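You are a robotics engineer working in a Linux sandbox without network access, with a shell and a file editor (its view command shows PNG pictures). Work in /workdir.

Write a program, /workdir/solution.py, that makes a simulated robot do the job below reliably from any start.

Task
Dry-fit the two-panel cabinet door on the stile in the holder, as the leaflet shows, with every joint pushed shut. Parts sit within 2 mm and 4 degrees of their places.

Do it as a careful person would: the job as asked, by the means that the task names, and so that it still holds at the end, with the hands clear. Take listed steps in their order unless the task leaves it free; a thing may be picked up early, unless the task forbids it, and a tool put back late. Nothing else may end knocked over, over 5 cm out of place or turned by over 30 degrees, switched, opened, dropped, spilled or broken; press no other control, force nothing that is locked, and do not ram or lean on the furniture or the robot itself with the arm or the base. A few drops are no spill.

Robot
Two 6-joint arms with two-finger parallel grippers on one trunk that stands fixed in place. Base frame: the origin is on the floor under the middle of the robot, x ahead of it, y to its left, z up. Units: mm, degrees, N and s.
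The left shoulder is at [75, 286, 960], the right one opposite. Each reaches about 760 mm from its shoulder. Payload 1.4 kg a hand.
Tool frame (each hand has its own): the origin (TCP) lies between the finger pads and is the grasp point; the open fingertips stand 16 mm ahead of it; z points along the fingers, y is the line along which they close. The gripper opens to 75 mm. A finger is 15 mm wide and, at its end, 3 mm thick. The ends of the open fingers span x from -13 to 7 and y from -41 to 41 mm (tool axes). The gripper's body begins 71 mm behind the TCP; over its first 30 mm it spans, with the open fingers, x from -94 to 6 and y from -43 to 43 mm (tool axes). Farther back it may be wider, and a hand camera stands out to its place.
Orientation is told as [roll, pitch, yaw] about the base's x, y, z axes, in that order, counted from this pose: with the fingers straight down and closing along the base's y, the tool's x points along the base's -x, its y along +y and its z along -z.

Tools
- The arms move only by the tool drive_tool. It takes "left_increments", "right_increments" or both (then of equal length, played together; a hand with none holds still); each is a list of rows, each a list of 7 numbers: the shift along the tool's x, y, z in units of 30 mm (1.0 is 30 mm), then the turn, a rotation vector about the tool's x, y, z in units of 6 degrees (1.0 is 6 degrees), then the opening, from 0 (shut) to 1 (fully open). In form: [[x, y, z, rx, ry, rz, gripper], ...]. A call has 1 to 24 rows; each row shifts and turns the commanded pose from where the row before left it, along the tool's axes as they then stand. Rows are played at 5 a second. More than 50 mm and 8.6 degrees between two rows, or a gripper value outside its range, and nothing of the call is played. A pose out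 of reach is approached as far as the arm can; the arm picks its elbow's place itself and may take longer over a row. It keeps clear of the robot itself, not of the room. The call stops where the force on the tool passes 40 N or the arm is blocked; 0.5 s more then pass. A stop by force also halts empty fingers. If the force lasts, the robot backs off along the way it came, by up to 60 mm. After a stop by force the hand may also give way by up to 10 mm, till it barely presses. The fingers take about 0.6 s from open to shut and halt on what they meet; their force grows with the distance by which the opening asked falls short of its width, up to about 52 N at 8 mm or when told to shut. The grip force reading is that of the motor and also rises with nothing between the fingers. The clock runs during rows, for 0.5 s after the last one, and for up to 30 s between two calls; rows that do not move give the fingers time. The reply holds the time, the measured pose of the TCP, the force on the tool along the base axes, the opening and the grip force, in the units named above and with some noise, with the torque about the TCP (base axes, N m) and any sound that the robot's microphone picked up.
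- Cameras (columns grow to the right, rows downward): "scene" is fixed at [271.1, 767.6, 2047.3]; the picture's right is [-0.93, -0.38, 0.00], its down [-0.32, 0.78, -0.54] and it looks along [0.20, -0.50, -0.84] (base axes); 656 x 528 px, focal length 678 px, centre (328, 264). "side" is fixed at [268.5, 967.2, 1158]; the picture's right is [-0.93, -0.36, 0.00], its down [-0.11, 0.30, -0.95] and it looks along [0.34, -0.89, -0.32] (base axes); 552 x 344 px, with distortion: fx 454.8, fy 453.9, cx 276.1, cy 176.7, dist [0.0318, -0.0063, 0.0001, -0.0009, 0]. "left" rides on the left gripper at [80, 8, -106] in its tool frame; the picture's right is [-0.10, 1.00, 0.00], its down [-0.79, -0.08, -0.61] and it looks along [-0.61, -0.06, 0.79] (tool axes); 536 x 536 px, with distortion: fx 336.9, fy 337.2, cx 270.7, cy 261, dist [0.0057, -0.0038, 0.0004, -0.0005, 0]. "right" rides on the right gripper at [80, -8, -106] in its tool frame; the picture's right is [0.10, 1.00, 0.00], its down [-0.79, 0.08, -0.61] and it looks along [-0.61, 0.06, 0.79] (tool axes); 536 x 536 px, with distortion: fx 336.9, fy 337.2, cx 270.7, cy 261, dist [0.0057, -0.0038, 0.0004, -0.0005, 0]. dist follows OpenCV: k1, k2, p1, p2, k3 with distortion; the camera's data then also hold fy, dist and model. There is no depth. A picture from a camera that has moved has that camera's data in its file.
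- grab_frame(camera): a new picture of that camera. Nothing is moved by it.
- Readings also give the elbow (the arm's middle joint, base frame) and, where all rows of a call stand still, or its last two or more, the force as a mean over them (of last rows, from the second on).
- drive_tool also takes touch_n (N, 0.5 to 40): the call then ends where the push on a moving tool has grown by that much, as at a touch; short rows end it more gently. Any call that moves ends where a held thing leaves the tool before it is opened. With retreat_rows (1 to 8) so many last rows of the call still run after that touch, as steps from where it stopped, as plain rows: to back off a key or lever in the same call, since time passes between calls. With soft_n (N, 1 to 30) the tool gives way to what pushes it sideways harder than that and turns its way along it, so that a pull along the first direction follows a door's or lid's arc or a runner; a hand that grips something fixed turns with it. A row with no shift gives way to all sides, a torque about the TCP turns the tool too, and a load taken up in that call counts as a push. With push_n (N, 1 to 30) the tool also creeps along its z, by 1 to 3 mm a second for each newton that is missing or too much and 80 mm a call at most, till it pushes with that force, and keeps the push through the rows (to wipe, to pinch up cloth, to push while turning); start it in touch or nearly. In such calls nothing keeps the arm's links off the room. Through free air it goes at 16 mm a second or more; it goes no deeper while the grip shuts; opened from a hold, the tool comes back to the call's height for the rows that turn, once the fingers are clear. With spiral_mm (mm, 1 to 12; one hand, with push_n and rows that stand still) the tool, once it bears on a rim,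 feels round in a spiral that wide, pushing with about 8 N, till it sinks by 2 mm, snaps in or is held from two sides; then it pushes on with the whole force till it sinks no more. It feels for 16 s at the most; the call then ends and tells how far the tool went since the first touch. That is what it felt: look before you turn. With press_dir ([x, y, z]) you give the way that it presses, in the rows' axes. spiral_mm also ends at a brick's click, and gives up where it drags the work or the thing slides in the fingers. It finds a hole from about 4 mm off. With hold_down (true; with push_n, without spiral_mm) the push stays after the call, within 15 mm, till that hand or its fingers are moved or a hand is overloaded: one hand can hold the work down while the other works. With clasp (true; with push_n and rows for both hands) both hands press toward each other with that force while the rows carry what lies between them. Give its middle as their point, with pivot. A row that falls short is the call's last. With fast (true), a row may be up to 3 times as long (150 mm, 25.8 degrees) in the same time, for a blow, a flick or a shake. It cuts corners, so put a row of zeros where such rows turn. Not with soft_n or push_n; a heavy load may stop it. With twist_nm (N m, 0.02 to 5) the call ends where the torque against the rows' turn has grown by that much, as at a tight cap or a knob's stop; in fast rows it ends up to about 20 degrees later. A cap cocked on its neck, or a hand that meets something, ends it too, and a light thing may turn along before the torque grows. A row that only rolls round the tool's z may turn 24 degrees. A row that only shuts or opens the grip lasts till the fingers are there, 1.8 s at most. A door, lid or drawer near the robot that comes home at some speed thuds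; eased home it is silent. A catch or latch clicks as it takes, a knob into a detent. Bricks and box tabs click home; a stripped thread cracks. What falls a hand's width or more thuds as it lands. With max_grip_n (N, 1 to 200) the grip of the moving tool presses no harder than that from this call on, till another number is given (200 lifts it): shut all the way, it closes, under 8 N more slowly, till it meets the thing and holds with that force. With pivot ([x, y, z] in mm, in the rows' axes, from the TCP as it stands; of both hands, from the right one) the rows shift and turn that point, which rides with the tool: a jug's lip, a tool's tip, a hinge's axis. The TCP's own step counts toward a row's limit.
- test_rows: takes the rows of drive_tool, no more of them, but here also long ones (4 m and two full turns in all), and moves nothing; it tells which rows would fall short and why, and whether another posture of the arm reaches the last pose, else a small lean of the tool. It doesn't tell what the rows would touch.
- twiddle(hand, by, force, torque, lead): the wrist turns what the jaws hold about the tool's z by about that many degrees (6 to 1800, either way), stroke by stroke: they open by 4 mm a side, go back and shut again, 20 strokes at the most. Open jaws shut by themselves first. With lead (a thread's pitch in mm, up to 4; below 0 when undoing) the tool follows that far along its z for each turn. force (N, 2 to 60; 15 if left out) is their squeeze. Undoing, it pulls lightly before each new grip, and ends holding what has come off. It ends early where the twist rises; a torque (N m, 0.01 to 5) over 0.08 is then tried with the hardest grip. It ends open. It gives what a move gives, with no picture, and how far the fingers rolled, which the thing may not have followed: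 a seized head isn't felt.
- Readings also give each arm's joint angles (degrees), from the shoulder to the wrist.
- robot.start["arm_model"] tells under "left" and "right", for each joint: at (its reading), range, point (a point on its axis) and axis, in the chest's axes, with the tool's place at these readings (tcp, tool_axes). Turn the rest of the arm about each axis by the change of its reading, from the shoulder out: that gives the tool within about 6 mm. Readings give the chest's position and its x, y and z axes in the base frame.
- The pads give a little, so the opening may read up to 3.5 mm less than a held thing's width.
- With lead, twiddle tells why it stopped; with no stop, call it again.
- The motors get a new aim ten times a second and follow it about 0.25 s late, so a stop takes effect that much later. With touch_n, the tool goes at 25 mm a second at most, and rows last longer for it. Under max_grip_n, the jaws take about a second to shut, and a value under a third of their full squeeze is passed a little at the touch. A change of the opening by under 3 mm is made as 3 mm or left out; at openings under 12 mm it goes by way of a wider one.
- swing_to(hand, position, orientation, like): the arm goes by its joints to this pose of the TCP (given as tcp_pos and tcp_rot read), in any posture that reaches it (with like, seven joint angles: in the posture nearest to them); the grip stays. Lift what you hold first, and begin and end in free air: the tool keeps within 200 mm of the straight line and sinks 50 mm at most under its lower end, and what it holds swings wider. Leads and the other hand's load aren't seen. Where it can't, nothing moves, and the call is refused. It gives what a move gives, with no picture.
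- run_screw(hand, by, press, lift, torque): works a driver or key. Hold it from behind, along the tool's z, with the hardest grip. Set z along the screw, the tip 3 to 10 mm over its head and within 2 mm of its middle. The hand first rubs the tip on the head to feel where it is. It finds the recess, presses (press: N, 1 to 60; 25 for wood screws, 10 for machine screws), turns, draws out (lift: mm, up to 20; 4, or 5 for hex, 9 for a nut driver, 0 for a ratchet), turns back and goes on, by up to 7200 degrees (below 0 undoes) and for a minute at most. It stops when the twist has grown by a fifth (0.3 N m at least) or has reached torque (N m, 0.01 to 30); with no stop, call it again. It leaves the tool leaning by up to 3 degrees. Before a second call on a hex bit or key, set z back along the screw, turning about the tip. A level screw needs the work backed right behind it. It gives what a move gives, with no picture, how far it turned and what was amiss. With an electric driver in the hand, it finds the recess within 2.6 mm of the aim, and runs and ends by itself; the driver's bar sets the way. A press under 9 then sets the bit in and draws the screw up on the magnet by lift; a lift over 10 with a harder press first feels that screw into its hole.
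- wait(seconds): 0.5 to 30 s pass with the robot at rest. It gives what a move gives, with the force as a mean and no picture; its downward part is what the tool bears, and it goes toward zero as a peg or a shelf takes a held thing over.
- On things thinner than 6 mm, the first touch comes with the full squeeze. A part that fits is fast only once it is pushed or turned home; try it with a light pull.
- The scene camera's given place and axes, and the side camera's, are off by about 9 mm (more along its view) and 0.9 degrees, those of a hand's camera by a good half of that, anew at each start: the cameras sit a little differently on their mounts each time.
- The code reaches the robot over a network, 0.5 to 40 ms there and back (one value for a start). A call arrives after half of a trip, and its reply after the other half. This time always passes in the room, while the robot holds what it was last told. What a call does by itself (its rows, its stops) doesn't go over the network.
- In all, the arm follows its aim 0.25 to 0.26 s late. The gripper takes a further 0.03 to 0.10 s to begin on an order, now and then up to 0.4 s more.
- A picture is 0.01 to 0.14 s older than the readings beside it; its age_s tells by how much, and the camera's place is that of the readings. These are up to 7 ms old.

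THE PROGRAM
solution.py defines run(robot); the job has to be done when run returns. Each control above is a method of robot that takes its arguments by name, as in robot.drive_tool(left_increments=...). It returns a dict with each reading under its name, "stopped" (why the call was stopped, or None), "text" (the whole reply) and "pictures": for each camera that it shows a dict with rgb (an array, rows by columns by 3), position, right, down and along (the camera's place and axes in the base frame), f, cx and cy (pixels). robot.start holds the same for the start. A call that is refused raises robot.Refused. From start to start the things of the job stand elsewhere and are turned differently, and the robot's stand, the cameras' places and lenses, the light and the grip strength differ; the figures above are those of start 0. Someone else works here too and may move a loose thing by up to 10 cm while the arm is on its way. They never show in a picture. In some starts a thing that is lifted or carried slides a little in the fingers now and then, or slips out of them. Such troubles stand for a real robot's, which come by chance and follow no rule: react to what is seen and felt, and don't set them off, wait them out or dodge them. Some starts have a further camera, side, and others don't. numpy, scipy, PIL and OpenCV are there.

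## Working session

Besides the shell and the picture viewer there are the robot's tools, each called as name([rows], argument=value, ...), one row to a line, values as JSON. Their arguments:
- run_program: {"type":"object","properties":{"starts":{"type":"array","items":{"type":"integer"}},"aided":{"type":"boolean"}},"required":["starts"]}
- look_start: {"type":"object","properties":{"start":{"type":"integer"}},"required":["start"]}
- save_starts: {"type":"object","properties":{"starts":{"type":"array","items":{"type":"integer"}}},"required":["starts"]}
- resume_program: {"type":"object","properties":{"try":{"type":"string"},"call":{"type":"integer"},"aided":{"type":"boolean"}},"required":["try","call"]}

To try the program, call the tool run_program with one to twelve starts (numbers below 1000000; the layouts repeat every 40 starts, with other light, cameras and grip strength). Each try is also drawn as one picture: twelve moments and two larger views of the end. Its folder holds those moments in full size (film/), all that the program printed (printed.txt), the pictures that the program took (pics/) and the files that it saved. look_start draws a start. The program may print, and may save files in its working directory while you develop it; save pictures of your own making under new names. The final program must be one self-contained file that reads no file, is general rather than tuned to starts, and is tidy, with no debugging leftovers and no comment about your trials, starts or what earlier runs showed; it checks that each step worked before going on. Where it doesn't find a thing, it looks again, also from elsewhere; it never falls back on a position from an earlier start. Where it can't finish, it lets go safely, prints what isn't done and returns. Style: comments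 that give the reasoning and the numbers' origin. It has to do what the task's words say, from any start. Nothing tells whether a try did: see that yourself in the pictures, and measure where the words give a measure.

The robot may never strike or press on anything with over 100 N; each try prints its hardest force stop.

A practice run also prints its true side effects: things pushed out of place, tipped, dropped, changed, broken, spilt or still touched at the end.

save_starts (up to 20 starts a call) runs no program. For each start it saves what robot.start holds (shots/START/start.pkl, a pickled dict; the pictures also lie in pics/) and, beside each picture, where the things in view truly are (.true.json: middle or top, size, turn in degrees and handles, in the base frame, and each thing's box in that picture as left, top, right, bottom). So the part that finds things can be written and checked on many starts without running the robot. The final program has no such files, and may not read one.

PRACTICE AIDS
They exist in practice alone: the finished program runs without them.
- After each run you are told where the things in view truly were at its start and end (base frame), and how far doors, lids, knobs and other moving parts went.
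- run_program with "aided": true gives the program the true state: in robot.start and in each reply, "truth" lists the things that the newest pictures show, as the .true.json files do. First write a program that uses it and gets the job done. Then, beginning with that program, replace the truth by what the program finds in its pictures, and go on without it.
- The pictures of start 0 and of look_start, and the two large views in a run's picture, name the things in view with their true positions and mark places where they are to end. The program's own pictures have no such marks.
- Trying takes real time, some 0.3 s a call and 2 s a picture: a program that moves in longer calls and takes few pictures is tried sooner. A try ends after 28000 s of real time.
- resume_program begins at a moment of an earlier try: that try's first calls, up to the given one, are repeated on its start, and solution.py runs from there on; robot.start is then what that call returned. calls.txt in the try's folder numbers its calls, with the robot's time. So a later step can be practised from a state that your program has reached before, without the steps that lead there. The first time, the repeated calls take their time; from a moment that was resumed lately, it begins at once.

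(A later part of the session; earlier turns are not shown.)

```bash
cd /workdir; cat src/i_skills.py
```

```text
# ---------------------------------------------------------------------------
# Taking a part, and passing it from hand to hand
# ---------------------------------------------------------------------------

PINCHING = 6                            # a grip (N) that lifts a part but lets it follow its guides


def clamp(arm, part, width):
    """Shuts the jaws and, if they close on the part, notes how it must now lie between them."""
    before = part.T
    arm.jaws(0)
    if not -4.5 < arm.width - width < 2.5:
        raise Setback(f"the jaws did not close on the {part.name}")
    arm.other.held, part.carrier, part.examined, part.jammed = None, None, False, 0
    arm.held, arm.grasp, arm.gripped, arm.failures = part, squared(inv(before) @ arm.tool()), width, 0


def glance(cell, arm):
    """The hand's own camera mostly tells well enough how a part lies in its jaws."""
    fit = cell.look([arm], [cell.in_jaws(arm)], 20)
    arm.held.examined = fit.support([arm.held])[0] > GOOD


def check_grip(cell, arm):
    """The other hand looks at a held part from the side, as it may have slid far in the jaws."""
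    part, results = arm.held, []
    with contextlib.suppress(NoWay):
        gap = cell.gaps(arm, arm.q)
        arm.move(shift(-25 * (8 < gap < 40), 0, 40 * (gap < 40)) @ arm.tool())
    with contextlib.suppress(NoWay):
        cell.watch(arm.other, apply(part.T, part.shape.vertices), across=arm.tool()[:3, ::2].T,
                   ranges=(260, 340, 420))
    views, grasp = [cell.view(hand) for hand in cell.arms], arm.grasp
    for x, z, angle in zip(*grid(*[(0, -30, 30)] * 3)):
        arm.grasp = tipped(grasp, grasp[:3, 1], angle) @ shift(x, 0, z)
        if (np.abs(apply(arm.grasp, PINCH)) < part.shape.half + 10).all():
            fit = Fit(views, [part], cell.bodies, [cell.in_jaws(arm, 12, 12)]
                      + [in_space(view, 1.5, 0.4) for view in views], 45)
            wrong = part.kind.lopsided and groove_contrast(cell, views, part) < -0.06
            results.append((fit.evidence([part]), inv(part.T @ TWIST if wrong else part.T) @ arm.tool()))
            good = fit.support()[0] > GOOD + 0.1
            fit.place(0 * fit.x)
            if good:
                break
    arm.grasp = max(results, key=lambda result: result[0], default=(0, grasp))[1]
    say('check grip', np.array([e for e, _ in results]), log6(inv(grasp) @ arm.grasp))
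    part.examined = cell.look(cell.arms, [cell.in_jaws(arm)], 12, views).found
    if not part.examined:
        arm.grasp = grasp
        arm.carry()


def close_in(cell, arm, goal, approach, freedoms, least=0.38):
    """Brings the fingers to a goal in two stages, each after a look; trays show only faintly."""
    for stop, mm, reach in ((approach - 21, 8, 30), (0, 2, 10)):
        cell.locate([arm], freedoms(mm), reach, least)
        off = log6(inv(goal()) @ arm.tool())[:3]
        if norm(off[:2]) > 3:
            arm.move(goal() @ shift(z=off[2]))
        arm.settle(goal() @ shift(z=-stop))


def reach_for(cell, arm, part, grasp, approach):
    """Brings the open jaws round a loose part."""
    def goal():
        return approach.pose(arm, part.T, grasp)

    cell.park(arm.other)
    arm.jaws(approach.opening(grasp.width))
    cell.travel(arm, goal() @ shift(z=-grasp.approach))
    cell.group(part)[0].examined = False        # until the close look has borne it out
    close_in(cell, arm, goal, grasp.approach, lambda mm: cell.loose(part, mm))
    cell.group(part)[0].examined = True


def take(cell, plan, part):
    arm, grasp = plan.arm, plan.grasp
    reach_for(cell, arm, part, grasp, plan.approach)
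    lift = shift(z=max(part.kind.lift, part.jammed))
    lifted = lift @ plan.approach.pose(arm, part.T, grasp)
    if part.jammed and part.shape is PANEL:     # gripped hard, it would bind and lift the rails
        arm.jaws(0, PINCHING)
        arm.move(lifted, speed=5)
        part.T = lift @ part.T
    clamp(arm, part, grasp.width)
    say('clamped', arm.width, log6(inv(grasp.T) @ arm.grasp))
    arm.move(lifted)
    glance(cell, arm)
    say('lifted', part.examined, part.T[:3, 3], part.T[:3, 0], part.T[:3, 2], [t for t in true(cell, part.name) if norm(t[0] - part.T[:3, 3]) < 60])


def hand_over(cell, plan, part):
    giver, taker, taken = plan.arm, plan.arm.other, plan.taken
    if ball_gap(giver.balls(giver.solve(plan.meeting @ giver.grasp)[0]), ARM_RADII,
                taker.balls(), ARM_RADII) < 60:
        cell.park(taker)
    cell.travel(giver, plan.meeting @ giver.grasp)
    taker.jaws(min(taken.width + 16, OPEN))
    cell.travel(taker, part.T @ taken.T @ shift(z=-taken.approach))
    close_in(cell, taker, lambda: part.T @ taken.T, taken.approach,
             lambda mm: [in_space(part, mm, mm / 2)], 0.56)
    clamp(taker, part, taken.width)
    draw_back(giver, part)
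    glance(cell, taker)


def put_down(cell, arm):
    """Lays the held part on a free spot of the bench, as flat as the grasp allows."""
    part, count = arm.held, 3000
    R = (rz(cell.rng.uniform(0, 360, count)) @ rx(15 * cell.rng.integers(24, size=count))
         @ ry(90 * cell.rng.integers(4, size=count)))
    places = cell.holder.T[:3, 3] + cell.rng.uniform((-190, -500, 0), (100, 500, 0), (count, 3))
    places[:, 2] = TABLE + np.abs(R[:, 2]) @ part.shape.half
    T = pose(R, places)
    q, leeway = arm.solve(np.array([T, shift(z=30) @ T]) @ arm.grasp)
    i = np.flatnonzero(leeway.min(0) > 5)
    room = body_gap(apply(T[i], part.kind.balls), part.kind.radii, cell.obstacles(part), bench=False)
    gap = body_gap(arm.balls(q[0, i], arm.width + 14), ARM_RADII, cell.obstacles(part))
    cost = places[i, 2] / 5 - room / 20 + cramp(np.minimum(gap, room - 8), leeway.min(0)[i])
    if not np.isfinite(cost).any():
        raise Setback(f"there is no room to put the {part.name} down")
    goal = T[i[cost.argmin()]] @ arm.grasp
    cell.park(arm.other)
    cell.travel(arm, shift(z=30) @ goal)
    arm.move(shift(z=-2) @ goal, speed=4)
    arm.held, part.examined = None, False
    arm.relax()
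    draw_back(arm, part)


def draw_back(arm, part):
    arm.jaws(arm.width + 15)
    arm.retreat(arm.tool() @ shift(z=-part.kind.way_out(arm.grasp) - 3))


def tows(cell, part):
    """Ways to drag a stile by its end: the cost, the arm, its grasp and approach, and the new place."""
    start, things, kind = part.T, cell.obstacles(part), part.kind
    x, y, angle = cell.rng.normal(0, (70, 110, 35), (6000, 3)).T
    places = shift(x, y) @ about(start[:3, 3], rz(angle)) @ start
    places = places[(body_gap(apply(places, kind.balls), kind.radii, things, bench=False) > 15)
                    & (np.abs(places[:, :2, 3] - cell.centre) < (190, 520)).all(1)][:1500]
    downward = kind.grasps.T[(start @ kind.grasps.T)[:, 2, 2] < -0.45]
    for arm in cell.arms:
        costs, approaches = pick_options(cell, arm, part, 10, STILE_ENDS)
        lacking = np.maximum(30 - arm.solve(places[:, None] @ downward)[1].max(1), 0)
        for i in cheapest(costs, 5):
            grasp = STILE_ENDS[i]
            first, lasts = approaches[i].pose(arm, start, grasp), LEANING[0].pose(arm, places, grasp)
            ways = log6(inv(first) @ lasts)
            paths = shift(z=10) @ first @ exp6(np.linspace(0, ways, 7))
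            room = body_gap(apply(paths @ inv(grasp.T), kind.balls), kind.radii, things, bench=False)
            free = (room.min(0) >= np.minimum(room[0] - 2, 8)) & (arm.solve(paths)[1].min(0) > 1)
            cost = costs[i] + lacking / 30 + norm(ways * (1, 1, 1, 2, 2, 2)) / 300 + np.maximum(-room[0], 0) / 10
            n = cheapest(np.where(free, cost, np.inf), 40)
            cost = cost[n] + strain(arm, paths[:, n], grasp.width, things)
            for k in cheapest(cost, 9)[::2]:
                part.T = places[n[k]]
                total, part.T = cost[k] + min(pick_cost(cell, part), 6), start
                yield total, arm, grasp, approaches[i], places[n[k]]


def draw_near(cell, part):
    """Drags a stile whose middle is out of reach to where it is easy to take."""
    if not (options := list(tows(cell, part))):
        raise NoWay("no hand reaches the stile")
    _, arm, grasp, approach, place = min(options, key=lambda option: option[0])
    say('draw near %.1f' % _, arm.name, apply(grasp.T, PINCH), vars(approach), log6(part.T), log6(place))
    reach_for(cell, arm, part, grasp, approach)
    first, last, part.examined = arm.tool(), LEANING[0].pose(arm, place, grasp), False
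    arm.jaws(0)
    say('pinched', arm.width)
    try:
        if abs(arm.width - grasp.width) > 8:
            raise Setback("the jaws did not close on the stile")
        arm.move(shift(z=10) @ first, speed=4)
        arm.move(shift(z=10) @ last, speed=8)
        arm.move(last, speed=4)
        part.T = place
        say('towed', log6(inv(last) @ arm.tool()), true(cell, part.name))
    finally:
        arm.relax()
        arm.jaws(arm.width + 20)
    arm.retreat(arm.tool() @ shift(z=-grasp.approach))


# ---------------------------------------------------------------------------
# Sliding the stand round where no hand gets in line with its panels, and back again
# ---------------------------------------------------------------------------

GRIP_RADIUS = 75.0      # of the stand's friction on the bench: 50 if spread evenly, 90 at the corners
IN_PLACE = 0.85         # of the 50 mm and 30 degrees that the stand may end out of place
# Grips on a panel's upright edges, deep enough to hold when they come at a slant.
HANDLES = np.array([flip @ T for flip in HALF_TURNS[:2] for T, _, _ in
                    grips(1, [(42, 0, z) for z in (0, 30, 58)], fan(-X, 1, (-6, -20, -35)), 3)])


class Stroke:
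    """A push with the shut fingertips along `way` at a spot on the stand's side, in the stand's frame.

    The stand turns about a fixed pivot through the poses `path`, and the hand turns with it.
    """

    TIPS = np.array([0, 0, 14.0])

    def __init__(self, spot, way, length):
        self.spot, self.way, self.length, lever = spot, way, length, np.cross(spot, way)[2]
        pivot, angle = np.cross(Z, way) * GRIP_RADIUS ** 2 / lever, length * lever / (GRIP_RADIUS ** 2 + lever ** 2)
        self.path = about(pivot, rz(np.linspace(0, angle / DEG, 5)))

    def short_of(self, hand):
        return shift(*-22 * self.way) @ hand

    def choose_hand(self, cell, stand):
        """The cost of this push, with the arm and the hand's pose that are best for it."""
        group = cell.group(stand)
        others, places = cell.obstacles(*group), stand.T @ self.path
        heading, dip, roll = grid(np.arctan2(self.way[1], self.way[0]) / DEG + np.arange(-45, 46, 15),
                                  (25, 35, 45, 60, 75), range(-90, 91, 45))
        R = rz(heading) @ ry(dip - 90) @ DOWN @ rz(roll)
        hands = pose(R, self.spot - R @ self.TIPS)
        start = stand.T @ self.short_of(hands)
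        pushing = np.array([*(places[::2, None] @ hands), places[-1] @ hands @ shift(z=-40)])
        costs = [strain(arm, np.array([start @ shift(z=-40), start]), 0, others + group)
                 + strain(arm, pushing, 0, others) for arm in cell.arms]
        arm, hand = np.unravel_index(np.argmin(costs), np.shape(costs))
        return np.min(costs) if slides_freely(places, others) else np.inf, cell.arms[arm], hands[hand]

    def play(self, cell, stand, arm, hand):
        cell.park(arm.other)
        cell.shut(arm)
        cell.travel(arm, stand.T @ self.short_of(hand) @ shift(z=-40))
        stand.examined = False
        close_in(cell, arm, lambda: stand.T @ self.short_of(hand), 40, lambda mm: cell.loose(stand, mm))
        places = stand.T @ self.path
        # It takes about 1 N to slide the empty stand.
        arm.through(list(arm.solve(places @ hand)[0]), 6, point=self.TIPS, force=places[2, :3, :3] @ self.way)
        slide_to(cell, stand, places[-1])
        say('stroke', self.length, log6(stand.T), log6(inv(stand.T @ hand) @ arm.tool()))
        arm.retreat(shift(*-8 * stand.T[:3, :3] @ self.way) @ arm.tool() @ shift(z=-35))


STROKES = [Stroke(STAND.half * (side * EYE[axis] + end * EYE[1 - axis]) + 4 * Z, rz(slant) @ EYE[axis] * -side,
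                  length) for axis, side, end, slant, length in itertools.product(
                      (0, 1), (-1, 1), (-0.8, -0.5, -0.2, 0.2, 0.5, 0.8), (-15, 0, 15), (15, 25, 38, 52, 70))]


def displacement(home, T):
    way = log6(inv(home) @ T)
    return np.maximum(norm(way[..., :2]) / 50, np.abs((way[..., 5] + 90) % 180 - 90) / 30)


def stand_room(places, others):
    rim = np.column_stack(grid(np.linspace(-65, 65, 6), np.linspace(-40, 40, 4), [0]))
    return body_gap(apply(places, rim), np.full(len(rim), 12), others, bench=False)


def slides_freely(places, others):
    room = stand_room(places, others)
    return room.min() >= min(room[0], 6)


def slide_to(cell, stand, T):
    """Notes that the stand has slid to about T; it has to be looked at again."""
    level = pose(rz(np.arctan2(T[1, 0], T[0, 0]) / DEG), (*T[:2, 3], stand.T[2, 3]))
    motion, stand.examined = level @ inv(stand.T), False
    for body in cell.group(stand):
        body.T = motion @ body.T


def plan_drag(cell, stand, home):
    """An arm, a panel and a handle on it, the slant at which that is reached, and the stand's new place."""
    group = cell.group(stand)
    others, slants = cell.obstacles(*group), np.arange(-60, 61, 7.5)
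    x, y, angle = cell.rng.normal((-18, 0, 0), (26, 20, 30), (1500, 3)).T
    places = shift(x, y) @ home @ pose(rz(angle))
    places = places[stand_room(places, others) > 8]
    handles = np.array([inv(stand.T) @ upward(panel.T) @ HANDLES for panel in group[1:]])
    held = {arm: strain(arm, places[None, :, None, None] @ handles, 26, others) for arm in cell.arms}
    # A place is good if all panels are easy to take there, and it is near the old one, or else one
    # push away from the robot brings the stand back.
    pushed = displacement(home, places[:, None] @ np.array([stroke.path[-1] for stroke in STROKES]))
    pushed[places[:, 0, :3] @ np.array([stroke.way for stroke in STROKES]).T < 0.6] = np.inf
    out = displacement(home, places)
    worth = np.minimum(*held.values()).min(2).sum(1) + np.where(
        out < IN_PLACE - 0.05, 0.2 * out, 0.3 + 0.1 * out + np.maximum(pushed.min(1) - 0.5, 0))
    options = []
    for arm in cell.arms:
        first = tipped(stand.T @ handles, Z, slants[:, None, None, None])
        costs = (strain(arm, np.array([first, first @ shift(z=-42)]), 48, cell.obstacles())
                 + (slants[:, None, None] / 90) ** 2 + HANDLES[:, 2, 3] / 600)      # high up, it tips
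        for s, p, h in np.argwhere(np.isfinite(costs)):
            way = log6(inv(first[s, p, h]) @ places @ handles[p, h])
            total = costs[s, p, h] + worth + held[arm][:, p, h] / 2 + norm(way * (1, 1, 1, 2, 2, 2)) / 800
            options += [(total[n], arm, p, h, slants[s], first[s, p, h], way[n]) for n in cheapest(total, 6)]
    for cost, arm, p, h, slant, first, way in sorted(options, key=lambda option: option[0])[:300]:
        path = first @ exp6(np.linspace(0, way, 5))
        swept = np.vstack([tipped(stand.T @ handles[p, h], Z, np.linspace(0, slant, 4)[:, None]), path])
        if slides_freely(swept @ inv(handles[p, h]), others) and np.isfinite(strain(arm, path[:, None], 6, others)):
            say('drag %.2f' % cost, arm.name, p, log6(HANDLES[h]), slant, log6(inv(home) @ path[-1] @ inv(handles[p, h])))
            return arm, group[1 + p], HANDLES[h], slant, path[-1] @ inv(handles[p, h])
    raise NoWay("the stand cannot be slid round")


def bring_round(cell, stand):
    """Pinches a panel's edge at a slant, which turns the stand into line, and drags it by that."""
    arm, panel, handle, slant, place = plan_drag(cell, stand, cell.displaced.setdefault(stand, stand.T))

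    def goal():
        return tipped(upward(panel.T) @ handle, Z, slant)

    cell.park(arm.other)
    arm.jaws(48)
    cell.travel(arm, goal() @ shift(z=-42))
    stand.examined = False
    close_in(cell, arm, goal, 42, lambda mm: cell.loose(panel, mm))
    grip = inv(stand.T) @ upward(panel.T) @ handle
    for opening in (30, 22, 14, 0):
        arm.jaws(opening)
        say('pinch', arm.width, arm.force)
    if abs(arm.width - 5) > 3:
        raise Setback("the jaws did not close on the panel")
    try:
        way = (place @ grip - arm.tool())[:3, 3] * (1, 1, 0)
        arm.move(place @ grip, speed=6, force=way / max(norm(way), 15) * 2)     # 2 N slide it
        arm.relax()
    finally:
        slide_to(cell, stand, arm.tool() @ inv(grip))
    say('dragged', log6(inv(place) @ stand.T), arm.force)
    arm.jaws(26)
    arm.retreat(arm.tool() @ shift(z=-42))


def push_toward(cell, stand, home):
    """Plays the stroke that leaves the stand nearest to its place."""
    best, choice = np.inf, None
    for stroke in STROKES:
        left = displacement(home, stand.T @ stroke.path[-1]) + stroke.length / 300
        if left < min(best, displacement(home, stand.T)):
            cost, arm, hand = stroke.choose_hand(cell, stand)
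            if left + cost / 2 < best:
                best, choice = left + cost / 2, (stroke, arm, hand)
    if not choice:
        raise NoWay("no hand reaches where the stand has to be pushed")
    stroke, arm, hand = choice
    say('poke', '%.2f' % best, arm.name, stroke.length, stroke.way, stroke.spot, log6(hand))
    stroke.play(cell, stand, arm, hand)


def put_back(cell):
    for stand, home in cell.displaced.items():
        for _ in range(5):
            survey(cell)
            if stand not in cell.bodies:
                raise Setback("the stand is not found")
            say('put back', '%.2f' % displacement(home, stand.T), log6(inv(home) @ stand.T))
            if displacement(home, stand.T) < IN_PLACE + 0.04 * cell.setbacks:
                break
            push_toward(cell, stand, home)
        else:
            raise Setback("the stand does not go back to its place")
```

```bash
cd /workdir; cat src/g_cell.py
```

```text
# ---------------------------------------------------------------------------
# The work cell: what is known of the things, looking at them, and getting past them
# ---------------------------------------------------------------------------

SOFT = 0.5                              # less support than this: not seen where it was expected
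GOOD = 0.68                             # with more support, no better place is looked for
ASKEW = 2.5                             # a rail that leans by more degrees has to be set upright
MIDDLE = np.array([575.0, 0])           # of where a holder can be that both arms reach
# Where an arm waits: beside its shoulder or, if it would there hide the bench, farther back.
PARKS = np.array([(-85, 0, 88, 80, 90, 0), (-140, 40, 50, 80, 90, 0)], float)


def tipped(T, axis, angle, centre=None):
    """Tool poses turned about an axis through their pinch, or through another centre."""
    R = exp6(np.concatenate([0 * axis * angle, axis * angle], -1))[..., :3, :3]
    centre = apply(T, PINCH) if centre is None else centre
    return pose(R, centre - (R @ centre[..., None])[..., 0]) @ T


def squared(grasp):
    """The nearest grasp at which both pads lie flat on the part."""
    closing = grasp[:3, 1]
    axis = EYE[np.abs(closing).argmax()] * np.sign(closing[np.abs(closing).argmax()])
    grasp = tipped(grasp, unit(np.cross(closing, axis)), angle_between(closing, axis))
    return shift(*-axis * (axis @ grasp[:3, 3])) @ grasp


@functools.lru_cache(maxsize=8)
def zones(x, y, tall):
    """The room that the arms keep out of, for a holder at x and y."""
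    # The robot's own trunk, other people's benches on both sides, odds and ends along the back.
    boxes = [((-150, -460, 0), (160, 460, 850)), ((x + 300, y - 650, 0), (x + 900, y + 650, 1500))] + [
        ((x - 300, y + side * 650, 0), (x + 500, y + side * 1400, 930)) for side in (-1, 1)]
    if tall:    # the leaflet stands behind the holder; the panels' stand may be nearer
        boxes += [((x + near, y - 650, 0), (x + 300, y + 650, top)) for near, top in ((40, 1010), (-100, 890))]
    return [Body("zone", block_shape(2 * half), shift(*middle))
            for middle, half in (bounds(corners(*box)) for box in boxes)]


class Cell:
    def __init__(self, robot):
        self.robot, self.bodies = robot, []
        self.left, self.right = self.arms = [Arm(robot, name) for name in ("left", "right")]
        self.left.other, self.right.other = self.right, self.left
        self.rng = np.random.default_rng(1)
        self.holder, self.door = None, []       # door: the parts that are in their seats
        self.seats = []
        self.scene = None                       # the scene camera's pose, once known
        self.setbacks = 0                       # at the present step
        self.missing = kit()                    # groups of bodies whose place is not known
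        self.mirages = []                       # names and places of finds that may have been false
        self.displaced = {}                     # where things stood that have to be put back
        eye = np.array(robot.start["pictures"]["scene"]["position"], float)
        sights = unit(np.column_stack(grid(range(350, 801, 50), range(-550, 551, 50), [TABLE])) - eye)
        for arm in self.arms:
            balls = arm.balls(PARKS[0]) - eye
            hidden = (norm(balls) ** 2 - (sights @ balls.T) ** 2 < (ARM_RADII + 10) ** 2).any(1)
            arm.parked = PARKS[int(hidden.mean() > 0.02)]

    @property
    def centre(self):
        return self.holder.T[:2, 3] if self.holder else MIDDLE

    @property
    def fixed(self):
        return [self.holder, *self.door] if self.holder else []

    def group(self, body):
        """A body by itself, or a tray followed by all that stands in it."""
        tray = body.carrier or body
        return [tray] + [other for other in self.bodies if other.carrier is tray]

    def leaders(self):
        return [body for body in self.bodies if not body.carrier and body not in self.fixed]

    def lose(self, body):
        group = self.group(body)
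        group[0].examined, group[0].jammed = False, 0
        for bodies in (self.bodies, self.door):
            bodies[:] = [other for other in bodies if other not in group]
        self.missing.append(group)

    def open_seats(self):
        return [seat for seat in self.seats if seat.part not in self.door]

    def seat(self, seat, part, flip):
        """From now on the part counts as a piece of the door, with the axes of its seat."""
        seat.part, part.T, part.examined = part, seat.snap(part.T @ inv(flip)), True
        self.door.append(part)

    def hand_with(self, part):
        return next((arm for arm in self.arms if arm.held is part), None)

    # -- looking

    def picture(self, camera):
        view = View(self.robot.grab_frame(camera=camera)["pictures"][camera])
        view.screens = [arm.screen() for arm in self.arms]
        if camera == "scene":
            view.screens += TRUNK + self.left.link_screens() + self.right.link_screens()
        return view

    def view(self, arm):
        view = self.picture(arm.name)
        view.T = arm.tool() @ arm.mount
        return view

    def look(self, arms, freedoms=(), reach=12, views=None, least=SOFT, widths=(1,)):
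        """Fits the hand cameras, and what the freedoms set free, to new pictures.

        While the fit is not good, the vital freedoms are widened by the next of the `widths`.
        Nothing is changed unless their bodies were found, or are out of sight.
        """
        views = views or [self.view(arm) for arm in arms]
        freed = [body for freedom in freedoms for body in freedom.members]
        vital, trials = [freedom.members for freedom in freedoms if freedom.vital], []
        for width in widths:
            cameras = [Freedom([view] + [arm.held] * bool(arm.held), view.T, arm.camera_doubt())
                       for arm, view in zip(arms, views)]
            widened = [Freedom(f.members, f.frame, f.spread * (width if f.vital else 1)) for f in freedoms]
            fit = Fit(views, list(dict.fromkeys(self.fixed + freed)), self.bodies, widened + cameras,
                      reach * width ** 0.8)
            worst = min([fit.support()[0] * (fit.support()[1] > 8)] + [
                share for share, length in map(fit.support, vital) if length > 5])
            trials.append((fit.evidence(None) - 5 * np.log(width), worst, fit, fit.x, cameras))
            fit.place(0 * fit.x)
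            if worst > GOOD:
                break
        _, worst, fit, x, cameras = max(trials, key=lambda trial: (trial[1] > least, trial[0]))
        fit.found = worst > least
        if not fit.found:
            return fit
        fit.place(x)
        for arm, view, camera in zip(arms, views, cameras):
            share, length = fit.support(self.fixed, view)
            if share > 0.6 and length > 60:
                arm.learn(view.T, fit.covariance(camera))
            arm.fix(view.T)
        for arm in self.arms:
            if arm.held:
                arm.grasp = inv(arm.held.T) @ arm.tool() if arm.held in freed else arm.grasp
        return fit

    def locate(self, arms, freedoms, reach=12, least=SOFT):
        """A look that has to succeed."""
        fit = self.look(arms, freedoms, reach, None, least, (1, 2, 4))
        if not fit.found:
            raise Setback(f"the {freedoms[0].members[0].name} is not where it should be")
        return fit.views

    def resting(self, body, mm):
        """A loose thing can slide on the bench; so can a tray, with all that stands in it."""
        group = self.group(body)
        return Freedom(group, pose(EYE, group[0].T[:3, 3]), [mm, mm, 0.4, 0.3, 0.3, mm / 3])

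    def loose(self, body, mm):
        """As above; besides, a part in a tray has 1.5 mm of play, and leans by up to 6 degrees."""
        return [self.resting(body, mm)] + [
            Freedom([part], part.T @ shift(z=8 - part.shape.half[2]),
                    [1, 0.4, 0.3, min(mm / 2, 4), 0.3, 0.3], vital=part is body)
            for part in self.group(body)[1:] if part is body or part.shape is PANEL]

    def lean(self, rail):
        """Of a rail on its tenon, in degrees toward the robot."""
        return log6(inv(self.door[0].T) @ rail.part.T @ inv(rail.offset))[3]

    def set_lean(self, rail, lean):
        rail.part.T = self.door[0].T @ about(22.5 * Z, rx(lean)) @ rail.offset

    def rocking(self):
        """The freedoms of the door so far, once the play in it is set back to its middle.

        It has about 1 mm along the holder. The rails right themselves, unless the panels' weight
        keeps them leaning.
        """
        seated = [seat for seat in self.seats if seat.part in self.door]
        rails = [seat for seat in seated if seat.part.name == "rail"]
        offsets = [inv(seat.T) @ seat.snap(seat.part.T) for seat in seated]
        offsets[0] = offsets[0] @ shift(np.clip((inv(self.holder.T) @ self.door[0].T)[0, 3], -1.2, 1.2))
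        leans = {rail: self.lean(rail) for rail in rails if abs(self.lean(rail)) > ASKEW}
        for seat, offset in zip(seated, offsets):
            seat.part.T = seat.T @ offset
            if seat in leans:
                self.set_lean(seat, leans[seat])
        freedoms = [Freedom(list(self.door), self.holder.T @ shift(z=-22.5),
                            [0.6, 0.25, 0.3, 0.4, 0.1, 0.08], vital=False)]
        groups = [[seat.part for seat in seated if seat is rail or seat.rails == [rail]]
                  for rail in rails] + [[seat.part] for seat in seated if len(seat.rails) > 1]
        for group in groups:
            foot = self.door[0].T @ shift((inv(self.door[0].T) @ group[0].T)[0, 3], 0, 22.5)
            freedoms.append(Freedom(group, foot, [0.5, 0.3, 0, 1.0, 0, 35 / group[0].shape.half[0]],
                                    vital=False))
        if groups:
            freedoms.append(Freedom(sum(groups, []), self.door[0].T @ shift(z=22.5), [0, 0, 0, 2, 0, 0]))
        return freedoms

    @staticmethod
    def in_jaws(arm, mm=2.5, degrees=5.0):
        """A gripped part can slide along the pads and turn about the line of closing."""
        arm.grasp = squared(arm.grasp)
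        arm.carry()
        return Freedom([arm.held], arm.tool() @ shift(*PINCH), [mm, 0.4, mm, 0.8, degrees, 0.8])

    # -- getting about

    def obstacles(self, *but):
        """While something tall is missing, all the room that it might take up is kept out of."""
        tall = any(body.shape is LEAFLET or body.shape is PANEL and body.carrier
                   for group in self.missing for body in group)
        return [body for body in self.bodies if body not in but] + zones(*self.centre, tall)

    def gaps(self, arm, q, opening=None, but=()):
        """How far the arm, and what it holds, stays clear of all else in these postures."""
        balls, other = arm.balls(q, opening), arm.other.balls()
        things = self.obstacles(arm.held, *but)
        gap = np.minimum(body_gap(balls, ARM_RADII, things),
                         ball_gap(balls, ARM_RADII, other, ARM_RADII))
        if arm.held:
            kind = arm.held.kind
            part = apply(arm.tool(q) @ inv(arm.grasp), kind.balls)
            own = slice(len(HAND_BALLS), None)
            gap = np.minimum.reduce([
                gap, body_gap(part, kind.radii, things), ball_gap(part, kind.radii, other, ARM_RADII),
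                ball_gap(part, kind.radii, balls[..., own, :], ARM_RADII[own])])
        return gap

    def route(self, arm, goal):
        """The shortest clear way over a few likely stops; its legs are only checked when needed."""
        ends = np.array([arm.q, goal])
        tools, end_gaps = arm.tool(ends), self.gaps(arm, ends)

        def clear(q):
            # The soft arm strays by about 10 mm on the way; near the ends less room must do.
            away = norm(arm.tool(q)[:, None, :3, 3] - tools[:, :3, 3])
            needed = np.minimum((end_gaps - 2 + 0.25 * away).min(1), 20 if arm.sightings else 45)
            return self.gaps(arm, q) > needed

        stops = [shift(back, 0, up) @ tools @ shift(z=out) for back, up, out in
                 ((0, 50, 0), (0, 0, -60), (-40, 110, 0), (-90, 60, 0), (-90, 190, 0))]
        stops, leeway = arm.solve(np.vstack(stops))
        stops = stops[leeway > 2]
        for count in (0, 60, 200):
            share = self.rng.uniform(size=(count, 6))
            extra = ends[0] + share * (ends[1] - ends[0]) + self.rng.normal(size=(count, 6)) * 22
            nodes = np.clip(np.vstack([stops, extra - (0, 15, 0, 0, 0, 0)]), LOW + 4, HIGH - 4)
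            nodes[:, 2] = np.maximum(nodes[:, 2], 22)
            nodes = np.vstack([ends, nodes[clear(nodes)]]) if len(nodes) else ends
            length = norm((nodes[:, None] - nodes) * (8, 8, 6, 4, 3, 2)) + 30
            checked = set()
            for _ in range(150):
                total, before = dijkstra(length, indices=1, return_predecessors=True)
                if np.isinf(total[0]):
                    break
                way = [0]
                while way[-1] != 1:
                    way.append(before[way[-1]])
                for a, b in set(zip(way, way[1:])) - checked:
                    leg = np.linspace(nodes[a], nodes[b], int(length[a, b] / 18) + 2)[1:-1]
                    if not clear(leg).all():
                        length[a, b] = length[b, a] = np.inf
                        break
                    checked.add((a, b))
                else:
                    return list(nodes[way[1:]])
        raise NoWay(f"the {arm.name} arm finds no clear way")

    def travel(self, arm, T):
        arm.local = np.eye(4)
        arm.carry()
        goal, leeway = arm.solve(T)
        if leeway < -3:
            raise NoWay(f"the {arm.name} arm does not reach")
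        arm.through(self.route(arm, np.clip(goal, LOW, HIGH)), 24 if arm.held else 32, free=True)

    def shut(self, arm):
        """Shuts an empty hand, where nothing can get between its fingers."""
        if self.gaps(arm, arm.q, 0) < 4:
            self.park(arm)
        arm.jaws(0)
        if arm.width > 4:
            arm.jaws(arm.width + 16)
            raise Setback(f"something is between the {arm.name} fingers")

    def park(self, arm):
        if norm(arm.q - arm.parked) > 12:
            arm.local = np.eye(4)
            self.travel(arm, arm.tool(arm.parked))

    def watch(self, arm, points, avoid=(), across=(), fresh=(), dips=(8, 22, 36, 50, 65),
              ranges=(190, 260, 340)):
        """Takes the arm's camera to where it sees the points, off the other arm's postures `avoid`.

        A line of sight at right angles to the ways `across` is preferred, and a posture unlike the
        postures `fresh`.
        """
        middle = points.mean(0)
        heading, dip, spin, far = grid(range(-100, 101, 20), dips, range(-90, 91, 45), ranges)
        # The fingers fill the picture's lower half, so the points go 16 degrees above its middle.
        sight = rz(heading) @ ry(dip)
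        upside_down = np.array([[0, 0, 1], [1, 0, 0], [0, 1, 0]])
        cameras = pose(sight @ upside_down @ rz(spin) @ rx(-16),
                       middle - far[:, None] * sight[..., 0])
        q, leeway = arm.solve(cameras @ inv(arm.mount))
        cost = far / 200 + np.abs(spin) / 400 + norm(q - arm.q) / 400
        for way in across:
            cost += 1.5 * np.abs(sight[..., 0] @ way)
        for posture in fresh:
            cost += 3 * np.exp(-(norm(q - posture) / 60) ** 2)
        index = np.flatnonzero(leeway > 10)
        index = index[self.gaps(arm, q[index]) > (22 if arm.sightings else 55)]
        other, screens = arm.other, [arm.other.screen()]
        walls = [body for body in self.fixed if not overlaps(points, [body])]
        for posture in avoid:
            index = index[ball_gap(arm.balls(q[index]), ARM_RADII, *other.laden(posture, OPEN)) > 30]
            screens = [Body("hand", screens[0].shape, other.tool(posture))]
        local = apply(inv(cameras), points)
        slope = local[..., :2] / np.maximum(local[..., 2:], 1)
        seen = (np.abs(slope) < 0.72).all(2) & (slope[..., 1] < -0.05)
        index = index[np.argsort((cost - 5 * seen.mean(1))[index])][:120]
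        for i in index:
            seen[i] &= first_hit(cameras[i, :3, 3], points, screens + walls) > 1
        for i in index[np.argsort((cost - 5 * seen.mean(1))[index])][:15:3]:
            with contextlib.suppress(NoWay):
                return self.travel(arm, cameras[i] @ inv(arm.mount))
        raise NoWay(f"the {arm.name} arm finds no place to look from")

    def attend(self, arm, poses, points, swaying=False):
        """Brings the arm to the first of its poses, with the other hand watching from the side.

        Where something `swaying` has to be met, what counts most is to see across the door.
        """
        # The robot also keeps the aims of a hard push clear of the other arm.
        q, _ = arm.solve(np.array(poses))
        pushing = q[-1] + arm.lead(q[-1], -Z * min(35, LONGEST_LEAD / arm.give(q[-1])))
        sight = (poses[0] @ arm.mount)[:3, 2]
        watch = functools.partial(self.watch, arm.other, points, [pushing, (pushing + q[-1]) / 2, *q],
                                  [2 * X, sight / 2] if swaying else [sight])
        try:
            watch()
            self.travel(arm, poses[0])
        except NoWay as e:
            say('NOWAY', e)
            with contextlib.suppress(NoWay):
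                self.park(arm.other)
            self.travel(arm, poses[0])
            with contextlib.suppress(NoWay):
                watch()

    # -- the cameras on the hands

    def find_fingers(self, arm):
        """Locates the camera on its mount from the fingertips, seen dark against the wall."""
        for pitch, heading in ((78, -10), (88, -35), (70, 10), (95, 0)):
            self.travel(arm, pose(rz(heading * arm.side) @ ry(-pitch) @ DOWN,
                                  (450, 300 * arm.side, 1120)))
            mounts = []
            for opening in (45, OPEN):
                arm.jaws(opening)
                mounts.append(mount_from_tips(self.picture(arm.name), arm.side, opening))
            if np.abs(log6(inv(mounts[0]) @ mounts[1])).max() < 1.5:
                arm.mount, arm.mounted = mounts[1], True
                return
        raise Setback(f"the {arm.name} camera does not show its fingertips")


def mount_from_tips(view, side, width):
    """The camera's pose in the tool's frame that puts both fingertips where the picture has them."""
    view.T = nominal = camera_mount(side)
    tips = np.array([(FINGERTIP + width / 2 * Y) * (1, sign, 1) for sign in (-1, 1)])
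    seen = []
    for tip in tips:
        # A window round the tip, enlarged five times and turned so that the tip points up.
        at, beside = view.project(np.array([tip, tip + Y]))
        right = unit(beside - at)
        up = np.array([right[1], -right[0]])
        v, u = np.mgrid[-45:45:0.2, -45:45:0.2]
        where = (at + u[..., None] * right - v[..., None] * up).astype(np.float32)
        grey = cv2.remap(view.channels[..., 0], where, None, cv2.INTER_CUBIC)
        dark = grey < (np.percentile(grey, 3) + np.percentile(grey, 60)) / 2
        top = np.argmax(dark.any(1))
        seen.append(where[top, int(np.flatnonzero(dark[top:top + 7].any(0)).mean()) if dark.any()
                          else 0])

    def misses(x):
        view.T = nominal @ exp6([*x[:3], 0, 0, x[3]])
        return np.append((view.project(tips) - seen).ravel(), x[3] / 5)

    misses(least_squares(misses, np.zeros(4)).x)
    return view.T
```

```bash
cd /workdir; cat src/f_parts.py; grep -n "def first_hit" -A32 src/*.py | cut -d- -f3-
```

```text
# ---------------------------------------------------------------------------
# The parts: how they can be gripped, and where they go
# ---------------------------------------------------------------------------

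HALF_TURNS = [pose(R) for R in (EYE, rz(180), rx(180), ry(180))]
TWIST = HALF_TURNS[3]                   # takes the groove of a stile or end rail to its other side


def grips(closing, points, approaches, beyond, cost=0.0):
    """Tool poses that close along a part's axis, with the tips `beyond` mm past a point."""
    return [(pose(np.column_stack([np.cross(y, z), y, z]), p + (beyond - 16) * z), closing, cost)
            for p in np.array(points, float) for z in approaches
            for y in (EYE[closing], -EYE[closing])]


def fan(middle, axis, angles):
    return turn(axis, np.array(angles)) @ middle


class Kind:
    """`flips` leave the part the same; the grasps are given once and repeated for every flip."""

    def __init__(self, shape, weight, flips, grasps, lift=32):
        self.shape, self.weight, self.flips = shape, weight, np.array(flips)
        self.lift, self.lopsided = lift, len(flips) < 4
        radius = shape.half[1]
        x, z = grid(*[np.linspace(radius - h, h - radius, int(np.ceil(h / 9)) + 1)
                      for h in shape.half[::2]])
        self.balls, self.radii = np.column_stack([x, 0 * x, z]), np.full(len(x), radius)
        rows = {tuple((flip @ T).round(1).ravel() + 0.0): (flip @ T, 2 * shape.half[axis], cost)
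                for flip in HALF_TURNS for T, axis, cost in grasps}
        T, width, cost = map(np.array, zip(*rows.values()))
        palm = hand_centres(T, width)[:, ~FINGER_BALLS]
        free = box_gaps(palm, HAND_BALLS[~FINGER_BALLS, 3], np.eye(4), shape.half).min(1) > 5
        self.grasps = Grasps(T[free], width[free], cost[free], self.way_out(T[free]))

    def way_out(self, grasps):
        """How far a hand has to draw back from a grasp till even shut fingers are 12 mm clear."""
        steps = np.arange(24, 130, 6)
        fingers = hand_centres(grasps[..., None, :, :] @ shift(z=-steps), 0)[..., FINGER_BALLS, :]
        gaps = box_gaps(fingers, HAND_BALLS[FINGER_BALLS, 3], np.eye(4), self.shape.half).min(-1)
        return steps[(gaps > 12).argmax(-1)]

    def flip_between(self, a, b, within):
        """The flip that turns pose a into pose b, to within so many degrees, or None."""
        return next((flip for flip in self.flips if norm(log6(inv(a @ flip) @ b)[3:]) < within), None)


class Grasps:
    def __init__(self, T, width, cost, back):
        self.T, self.width, self.cost, self.back = T, width, cost, back
        self.approach = np.maximum(back, 42)    # from this far back the part is looked at

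    def __getitem__(self, index):
        return Grasps(self.T[index], self.width[index], self.cost[index], self.back[index])


def rail_grasps():
    """Across the width the fingers cross the grooves; along them they could slip in."""
    return (grips(0, [(0, 0, z) for z in (0, 22, 44)], fan(Y, 0, range(-60, 61, 15)), 5)
            + grips(1, [(0, 0, z) for z in (0, 25, 50)], fan(-Z, 1, range(0, 151, 30)), 3, 0.1))


def stile_grasps(*places):
    angles = range(-60, 61, 15)
    return [grasp for x in places for grasp in grips(1, [(x, 0, 8)], fan(-Z, 1, angles), 2, x / 150)
            + (grips(2, [(x, 0, 0)], fan(Y, 2, angles), 5, x / 150) if x else [])]


# Weights are those of pine, beech and plywood of these sizes.
TENON_KIND = Kind(TENON, 0.04, HALF_TURNS,
                  grips(0, [(0, 0, 10.5)], fan(-Z, 0, (0, 20, 35, 45, 52, 60, 70, 80, 90)), 6.5)
                  + grips(0, [(0, 0, 10.5)], fan(-Z, 0, (60, 75, 90, 105, 120)), 1.0, 1.0)
                  + grips(1, [(0, 0, 10.5)], fan(-Z, 1, (0, 25, 50, 75)), 4.5, 0.2))
NARROW_KIND = Kind(NARROW_RAIL, 0.5, HALF_TURNS[::2], rail_grasps())
WIDE_KIND = Kind(WIDE_RAIL, 0.6, HALF_TURNS, rail_grasps())
STILE_KIND = Kind(STILE, 1.5, HALF_TURNS[:2], stile_grasps(0, 32, 60), 45)
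# Gripped so far from its middle, a stile would swing down in the jaws; it can only be dragged.
STILE_ENDS = Kind(STILE, 0.75, HALF_TURNS[:2], stile_grasps(88, 125, 168)).grasps
PANEL_KIND = Kind(PANEL, 0.6, HALF_TURNS,
                  grips(1, [(x, 0, 60) for x in (0, 24, 48)], fan(-Z, 1, range(-60, 61, 20)), 3)
                  + grips(1, [(x, 0, z) for x in (48.5, 25) for z in (0, 30, 58)],
                          fan(-X, 1, (-60, -40, -20, -8, 0, 8, 20, 40, 60)), 3), 40)


class Part(Body):
    shape = property(lambda self: self.kind.shape)      # a closer look may change a rail's kind

    def __init__(self, name, kind, T=np.eye(4), carrier=None):
        self.name, self.kind, self.T, self.carrier, self.examined = name, kind, T, carrier, False
        self.home = carrier and (carrier, inv(carrier.T) @ T)       # its place in its tray


def kit():
    """All that is to be found on the bench, in groups that move as one."""
    def tray(name, shape, part, kind, places):
        body = Body(name, shape, shift(z=TABLE + shape.half[2]))
        return [body] + [Part(part, kind, shift(x, y, TABLE + z), body) for x, y, z in places]

    return [[Body("leaflet", LEAFLET, shift(z=TABLE))],
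            tray("stand", STAND, "panel", PANEL_KIND, [(0, -28, 78), (0, 28, 78)]),
            tray("block", BLOCK, "tenon", TENON_KIND, zip(*grid((-32.5, 32.5), (-50, 0, 50), [25]))),
            *([Part(name, kind)] for name, kind in [("stile", STILE_KIND), ("rail", NARROW_KIND)] * 2
              + [("rail", WIDE_KIND)])]


def upward(T):
    """The pose, turned over about its x axis if need be so that its z axis points up."""
    return T if T[2, 2] > 0 else T @ HALF_TURNS[2]


class Seat:
    """A part's place on its base. It goes in straight down, and meets its mates `entry` mm above.

    Each of its `ways` is an angle by which the part may lean toward the robot (where the arm
    does not reach otherwise), a height at which the hand lets go, and the cost of that. `joints`
    are the places along it where it is a push fit, and `pushes` the forces that the grip passes
    on. A part for a long, blunt slot comes in tilted by `wedge` degrees, one edge first. The seat
    sways with its `rails`, which can lean by 7 degrees and swivel by 4 on their tenons.
    """

    def __init__(self, name, kind, base, offset, entry, ways, joints=(), pushes=(), wedge=0,
                 rails=()):
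        self.name, self.kind, self.base, self.offset = name, kind, base, offset
        self.entry, self.ways, self.joints = entry, ways, joints
        self.pushes, self.wedge, self.rails = pushes, wedge, rails
        self.part = None

    @property
    def upright(self):
        return (self.base.part if isinstance(self.base, Seat) else self.base).T @ self.offset

    @property
    def T(self):
        if not self.rails:
            return self.upright
        ideal, actual, weights = [], [], np.tile((5, 5, 1), len(self.rails))
        for rail in self.rails:
            groove = 19 * np.sign((inv(rail.offset) @ self.offset)[0, 3]) * (self.kind is PANEL_KIND)
            points = np.array([(-6, 0, 65), (6, 0, 65), (0, 0, -65)]) + groove * X
            ideal += [*apply(rail.upright, points)]
            actual += [*apply(rail.part.T, points) - rail.gaps(rail.part.T) * Z]
        a, b = (np.average(points, 0, weights) for points in (ideal, actual))
        R = Rotation.align_vectors(actual - b, ideal - a, weights)[0].as_matrix()
        return pose(R, b - R @ a) @ self.upright

    def flip(self, part):
        """How a part that is at least started into this seat is turned in it, or else None."""
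        misses, play = self.misses(part.T), (9 if self.wedge else 4, 4)
        # Of several joints, one may still be perched on its tenon.
        height = min(misses[:, 2].max(), misses[:, 2].mean() + 3 if len(self.joints) > 1 else np.inf)
        if part.kind is self.kind and not part.jammed and (np.abs(misses[:, :2]) < play).all() and (
                -4 < height < self.entry - 1):
            return self.kind.flip_between(self.T, part.T, 12)

    def snap(self, T):
        """The pose nearest to T that the seat allows: only height and a little tilt are free."""
        place, half = self.T, self.kind.shape.half
        if self.gaps(T).max() < 0.5:
            return place
        # The play is about half a millimetre at the mouth; a long part tilts by its joints' gaps.
        off = log6(inv(place) @ T)
        loose = 0.6 / max(self.entry - abs(off[2]), 8) / DEG
        tilt = np.clip(off[3:5], -loose, loose)
        tilt[1] = off[4] if half[0] > 50 else tilt[1]
        foot = Z * (8 - half[2]) * np.sign(place[2, 2])
        return place @ shift(z=off[2]) @ about(foot, rx(tilt[0]) @ ry(tilt[1]))

    def gaps(self, T):
        """How far each joint stands open; of a loose fit, how far each end stands proud."""
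        ends = self.kind.shape.half[0] * np.array([-1, 1])
        return np.interp(self.joints or ends, ends, self.misses(T)[:, 2])

    def misses(self, T):
        """How far each end of the lower edge of a part at T is off: along, across and up."""
        half = self.kind.shape.half
        off = inv(upward(self.T)) @ T
        ends = np.array([(s * half[0], 0, -half[2]) for s in (-1, 1)])
        return apply(off, ends * np.sign(np.diag(off)[:3])) - ends


def seats(holder):
    """The leaflet's six steps. A tenon goes in by half its length; the grooves are 8.6 mm deep."""
    def tenons(name, z, rails):
        return [Seat(f"{name} {place} tenon", TENON_KIND, stile, shift(x, 0, z), 19.5,
                     [(0, 0, 0), (0, 6, 0.8)], [0], (14, 22), rails=rails[i:i + 1])
                for i, (place, x) in enumerate(places)]

    places = list(zip(("left", "middle", "right"), MORTISES))
    # The slot's 0.8 mm of play take a stile that leans by less than 16 degrees; else it topples.
    stile = Seat("lower stile", STILE_KIND, holder, np.eye(4), 30, pushes=(4, 4, 5), wedge=8,
                 ways=[(0, 0, 0)] + [(sign * lean, hold, 0.3 + (lean / 10) ** 2) for sign in (1, -1)
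                                     for lean, hold in ((4, 21), (8, 23), (11, 24))])
    rails = [Seat(f"{place} rail", NARROW_KIND if x else WIDE_KIND, stile,
                  pose(rz(180 * (x > 0)), (x, 0, 87.5)), 19.5, [(0, 0, 0)], [0], (16, 26, 34))
             for place, x in places]
    # Once in its grooves a panel slides on by its own weight. A leaning one would bind in them, so
    # where the arm reaches no other way, it is only set into their mouth and stood up from there.
    ways = ([(0, hold, hold / 150) for hold in (20, 50, 80, 100)]
            + [(lean, 133, 1 + lean / 100 + (lean / 16) ** 3) for lean in (0, 3, 6, 10, 14, 18, 23, 28)])
    panels = [Seat(f"{place} panel", PANEL_KIND, stile, shift(x, 0, 86), 138.6, ways, rails=rails[i:i + 2])
              for i, (place, x) in enumerate(zip(("left", "right"), BAYS))]
    # The panel farther to the side goes first, as the hand's camera then hangs into the other bay.
    panels.sort(key=lambda seat: -abs(apply(holder.T, seat.offset[:3, 3])[1]))
    top = Seat("upper stile", STILE_KIND, stile, pose(rx(180), (0, 0, 175)), 19.5,
               [(0, 0, 0), (0, 9, 0.2), (0, 14, 0.5), (0, 17, 0.9)], MORTISES, (16,), rails=rails)
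    return [stile, *tenons("lower", 22.5, []), *rails, *panels, *tenons("upper", 152.5, rails), top]

    """Where each ray from the eye first meets a body; 1 is the place of the ray's point."""
    first = np.full(len(points), np.inf)
    for body in bodies:
        back = inv(body.T)
        origin = apply(back, eye)
        rays = apply(back, points) - origin
        for planes in body.shape.planes:
            height = planes[:, :3] @ origin + planes[:, 3] - grow
            rate = rays @ planes[:, :3].T
            t = -height / np.where(np.abs(rate) < 1e-9, 1e-9, rate)
            enter = np.where(rate <= -1e-9, t, -np.inf).max(1)
            leave = np.where(rate > -1e-9, t, np.inf).min(1)
            first = np.where((enter < leave) & (enter > 0), np.minimum(first, enter), first)
    return first


class Edges:
    """The edge samples of one body that one view should show."""

    def __init__(self, view, body, scene):
        self.view, self.body = view, body
        shape, T, eye = body.shape, body.T, view.T[:3, 3]
        sight = unit(apply(inv(T), eye) - shape.point)
        facing1, facing2 = (sight * shape.n1).sum(1), (sight * shape.n2).sum(1)
        rim = shape.into.any(1)
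        P = apply(T, shape.point)
        keep = (np.maximum(facing1, facing2) > np.where(rim, 0.2, 0.02)) & view.shows(P)
        # An edge within the outline goes if it is blunt, or if a face beside it is seen edge on.
        blunt = ((shape.n1 * shape.n2).sum(1) > 0.39) & (norm(shape.n1 - shape.n2) > 0.1)
        least = np.minimum(facing1, facing2)
        keep &= (least <= 0) | ((least > 0.04) & ~blunt)
        index = np.flatnonzero(keep)
```

```bash
cd /workdir; ./trc 188 | grep -v "still\|] groove\|] above\|] look" | awk -F'[][]' '$2>=600 && $2<=760' | cut -c1-260 | head -70; grep -n "PANEL" src/b_shapes.py
```

```text
[600] dab 0 [1.6 1.2 0.8] [-1.1 0. -0.3]
[603] dab 0 [2.3 -0.3 -0.2] [-4.2 -0.5 -2.8]
[605] entered [0.9 0.3 131.4 0.9 0.2 131.2] [-4.2 -0.5 -2.8] [0.3 0.1]
[608] entered [0.7 -0. 119.2 0.7 -0. 119.8] [3.7 0. -1.] [1.4 1.8]
[608] sunk in 3.0 14 119.77115592267094 [4.8 -2.4 1.7 0.4 0.3 0.2]
[611] stood up 0 11.0 [-0.8 -0.8 0.1 0.2 0.1 -0.1] 28.501715959791056
[614] followed [-50.4 10.1 30.6 17.9 -13.2 -26.1 -22.4 -29.5 -38.2 -38.9 -36.7 -40.7 -43.9 -46.9 -52.8 -58.1 -64.5] [-0.3 -0. 9.2 -0.3 -0.1 5.2]
[616] seated left panel [-0.4 -0.3 9.3 -0.5 -0.7 4.6] [-0. -0.1]
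[616] joggle left 0.1 [-37.2 0. 62.4 0. 110. -0.] {'lean': 0, 'slant': 0, 'spare': 20, 'cost': 0.0}
[628] pinched 5.8
[629] raised [2.8 -0.5 2.2 -0. 0.1 -0.2] [([547.0, -142.0, 861.0], -90.0, 0), ([546.0, 24.0, 872.0], -90.0, 0)]
[631] let down [-6.5 -0.1 -0.3 0.1 -0.6 0.3] [([547.0, -142.0, 861.0], -90.0, 0), ([547.0, 23.0, 868.0], -90.0, 1)]
[636] seated left panel [-0.1 0.9 3. -0.1 -1.1 1.9] [-0. -0.3]
[651] press right 0 3 give 7.0 pitch 90 sunk 2.1 [-0.4 -0. 8.5 -0.6 -0.1 0.7] [0.1 1.8 1.9] [-0.7 -0.7]
[655] press right 0 5 give 7.0 pitch 90 sunk 0.0 [-0.4 -0. 9.1 -0.6 -0.1 2.2] [0.5 0.5 0.9] [-0.8 -1.]
[659] press right 0 8 give 6.9 pitch 90 sunk 0.2 [-0.4 -0. 8.6 -0.7 -0.1 0.3] [0.5 1.8 2.1] [-1.2 -1.4]
[662] seated left panel [-2.3 -0.4 8.9 -2.5 -0.1 0.8] [0.3 -0.1]
[662] joggle left 0.0 [-37.2 0. 62.4 0. 110. -0.] {'lean': 0, 'slant': 0, 'spare': 20, 'cost': 0.0}
[675] pinched 5.9
[676] raised [0.9 -0.4 2.5 0.1 0.2 0.] [([547.0, -142.0, 861.0], -90.0, 0), ([546.0, 24.0, 871.0], -90.0, 0)]
[678] let down [-9.2 -0. 0.2 0.3 -1.1 0.8] [([547.0, -142.0, 861.0], -90.0, 0), ([547.0, 22.0, 867.0], -90.0, 2)]
[683] seated left panel [-0.3 -0.1 6.7 -0.4 -1.3 3.] [-0.3 -0.2]
[699] press right 0 3 give 7.1 pitch 90 sunk 1.6 [-0.4 -0. 8.8 -0.7 -0.1 0.9] [1.6 2. 3.] [-0.4 -0.5]
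[703] press right 0 5 give 7.0 pitch 90 sunk 0.0 [-0.4 -0. 8.6 -0.7 -0.1 0.7] [2.5 1.9 3.5] [-0.4 -0.5]
[707] press right 0 8 give 7.0 pitch 90 sunk 0.1 [-0.4 -0. 8.5 -0.7 -0.1 0.5] [5. 2.4 4.1] [0. -0.2]
[710] seated left panel [-1.5 -0.1 8.7 -1.8 -0.1 0.3] [0.1 -0.3]
[710] joggle left 0.0 [-37.2 0. 62.4 0. 110. -0.] {'lean': 0, 'slant': 0, 'spare': 20, 'cost': 0.0}
[720] pinched 5.8
[721] raised [1. -0.1 0.9 0. 0.4 0.] [([547.0, -142.0, 861.0], -90.0, 0), ([546.0, 25.0, 879.0], -90.0, 1)]
[723] let down [-2.6 0.7 -0.1 -0.2 -0.2 0.3] [([547.0, -142.0, 861.0], -90.0, 0), ([547.0, 22.0, 869.0], -90.0, 1)]
[728] seated left panel [0.2 0.3 0.9 0.2 -0.4 4.5] [0.2 -0.4]
[728] joggle left 0.1 [12.7 0. 66.5 0. 120. 0.] {'lean': 0, 'slant': 0, 'spare': 20, 'cost': 0.0}
[745] pinched 5.8
[746] raised [2.4 -0.8 2. 0.1 -0.1 -0.] [([547.0, -142.0, 861.0], -90.0, 0), ([546.0, 24.0, 870.0], -90.0, 1)]
[748] let down [-7.9 0.4 -2.7 -0.2 -1. 0.7] [([547.0, -142.0, 861.0], -90.0, 0), ([548.0, 20.0, 869.0], -90.0, 1)]
[753] seated left panel [1. 0.9 1.6 0.7 -1. 9.4] [0.8 0.2]
[753] true 9.443943775264728 [([548.0, 25.0, 865.0], -90.0, 4)]
[753] PRINT setback: the left panel has not gone into its seat
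[753] SETBACK the left panel has not gone into its seat
[760] ===== left panel
170:PANEL = panel_shape()
```

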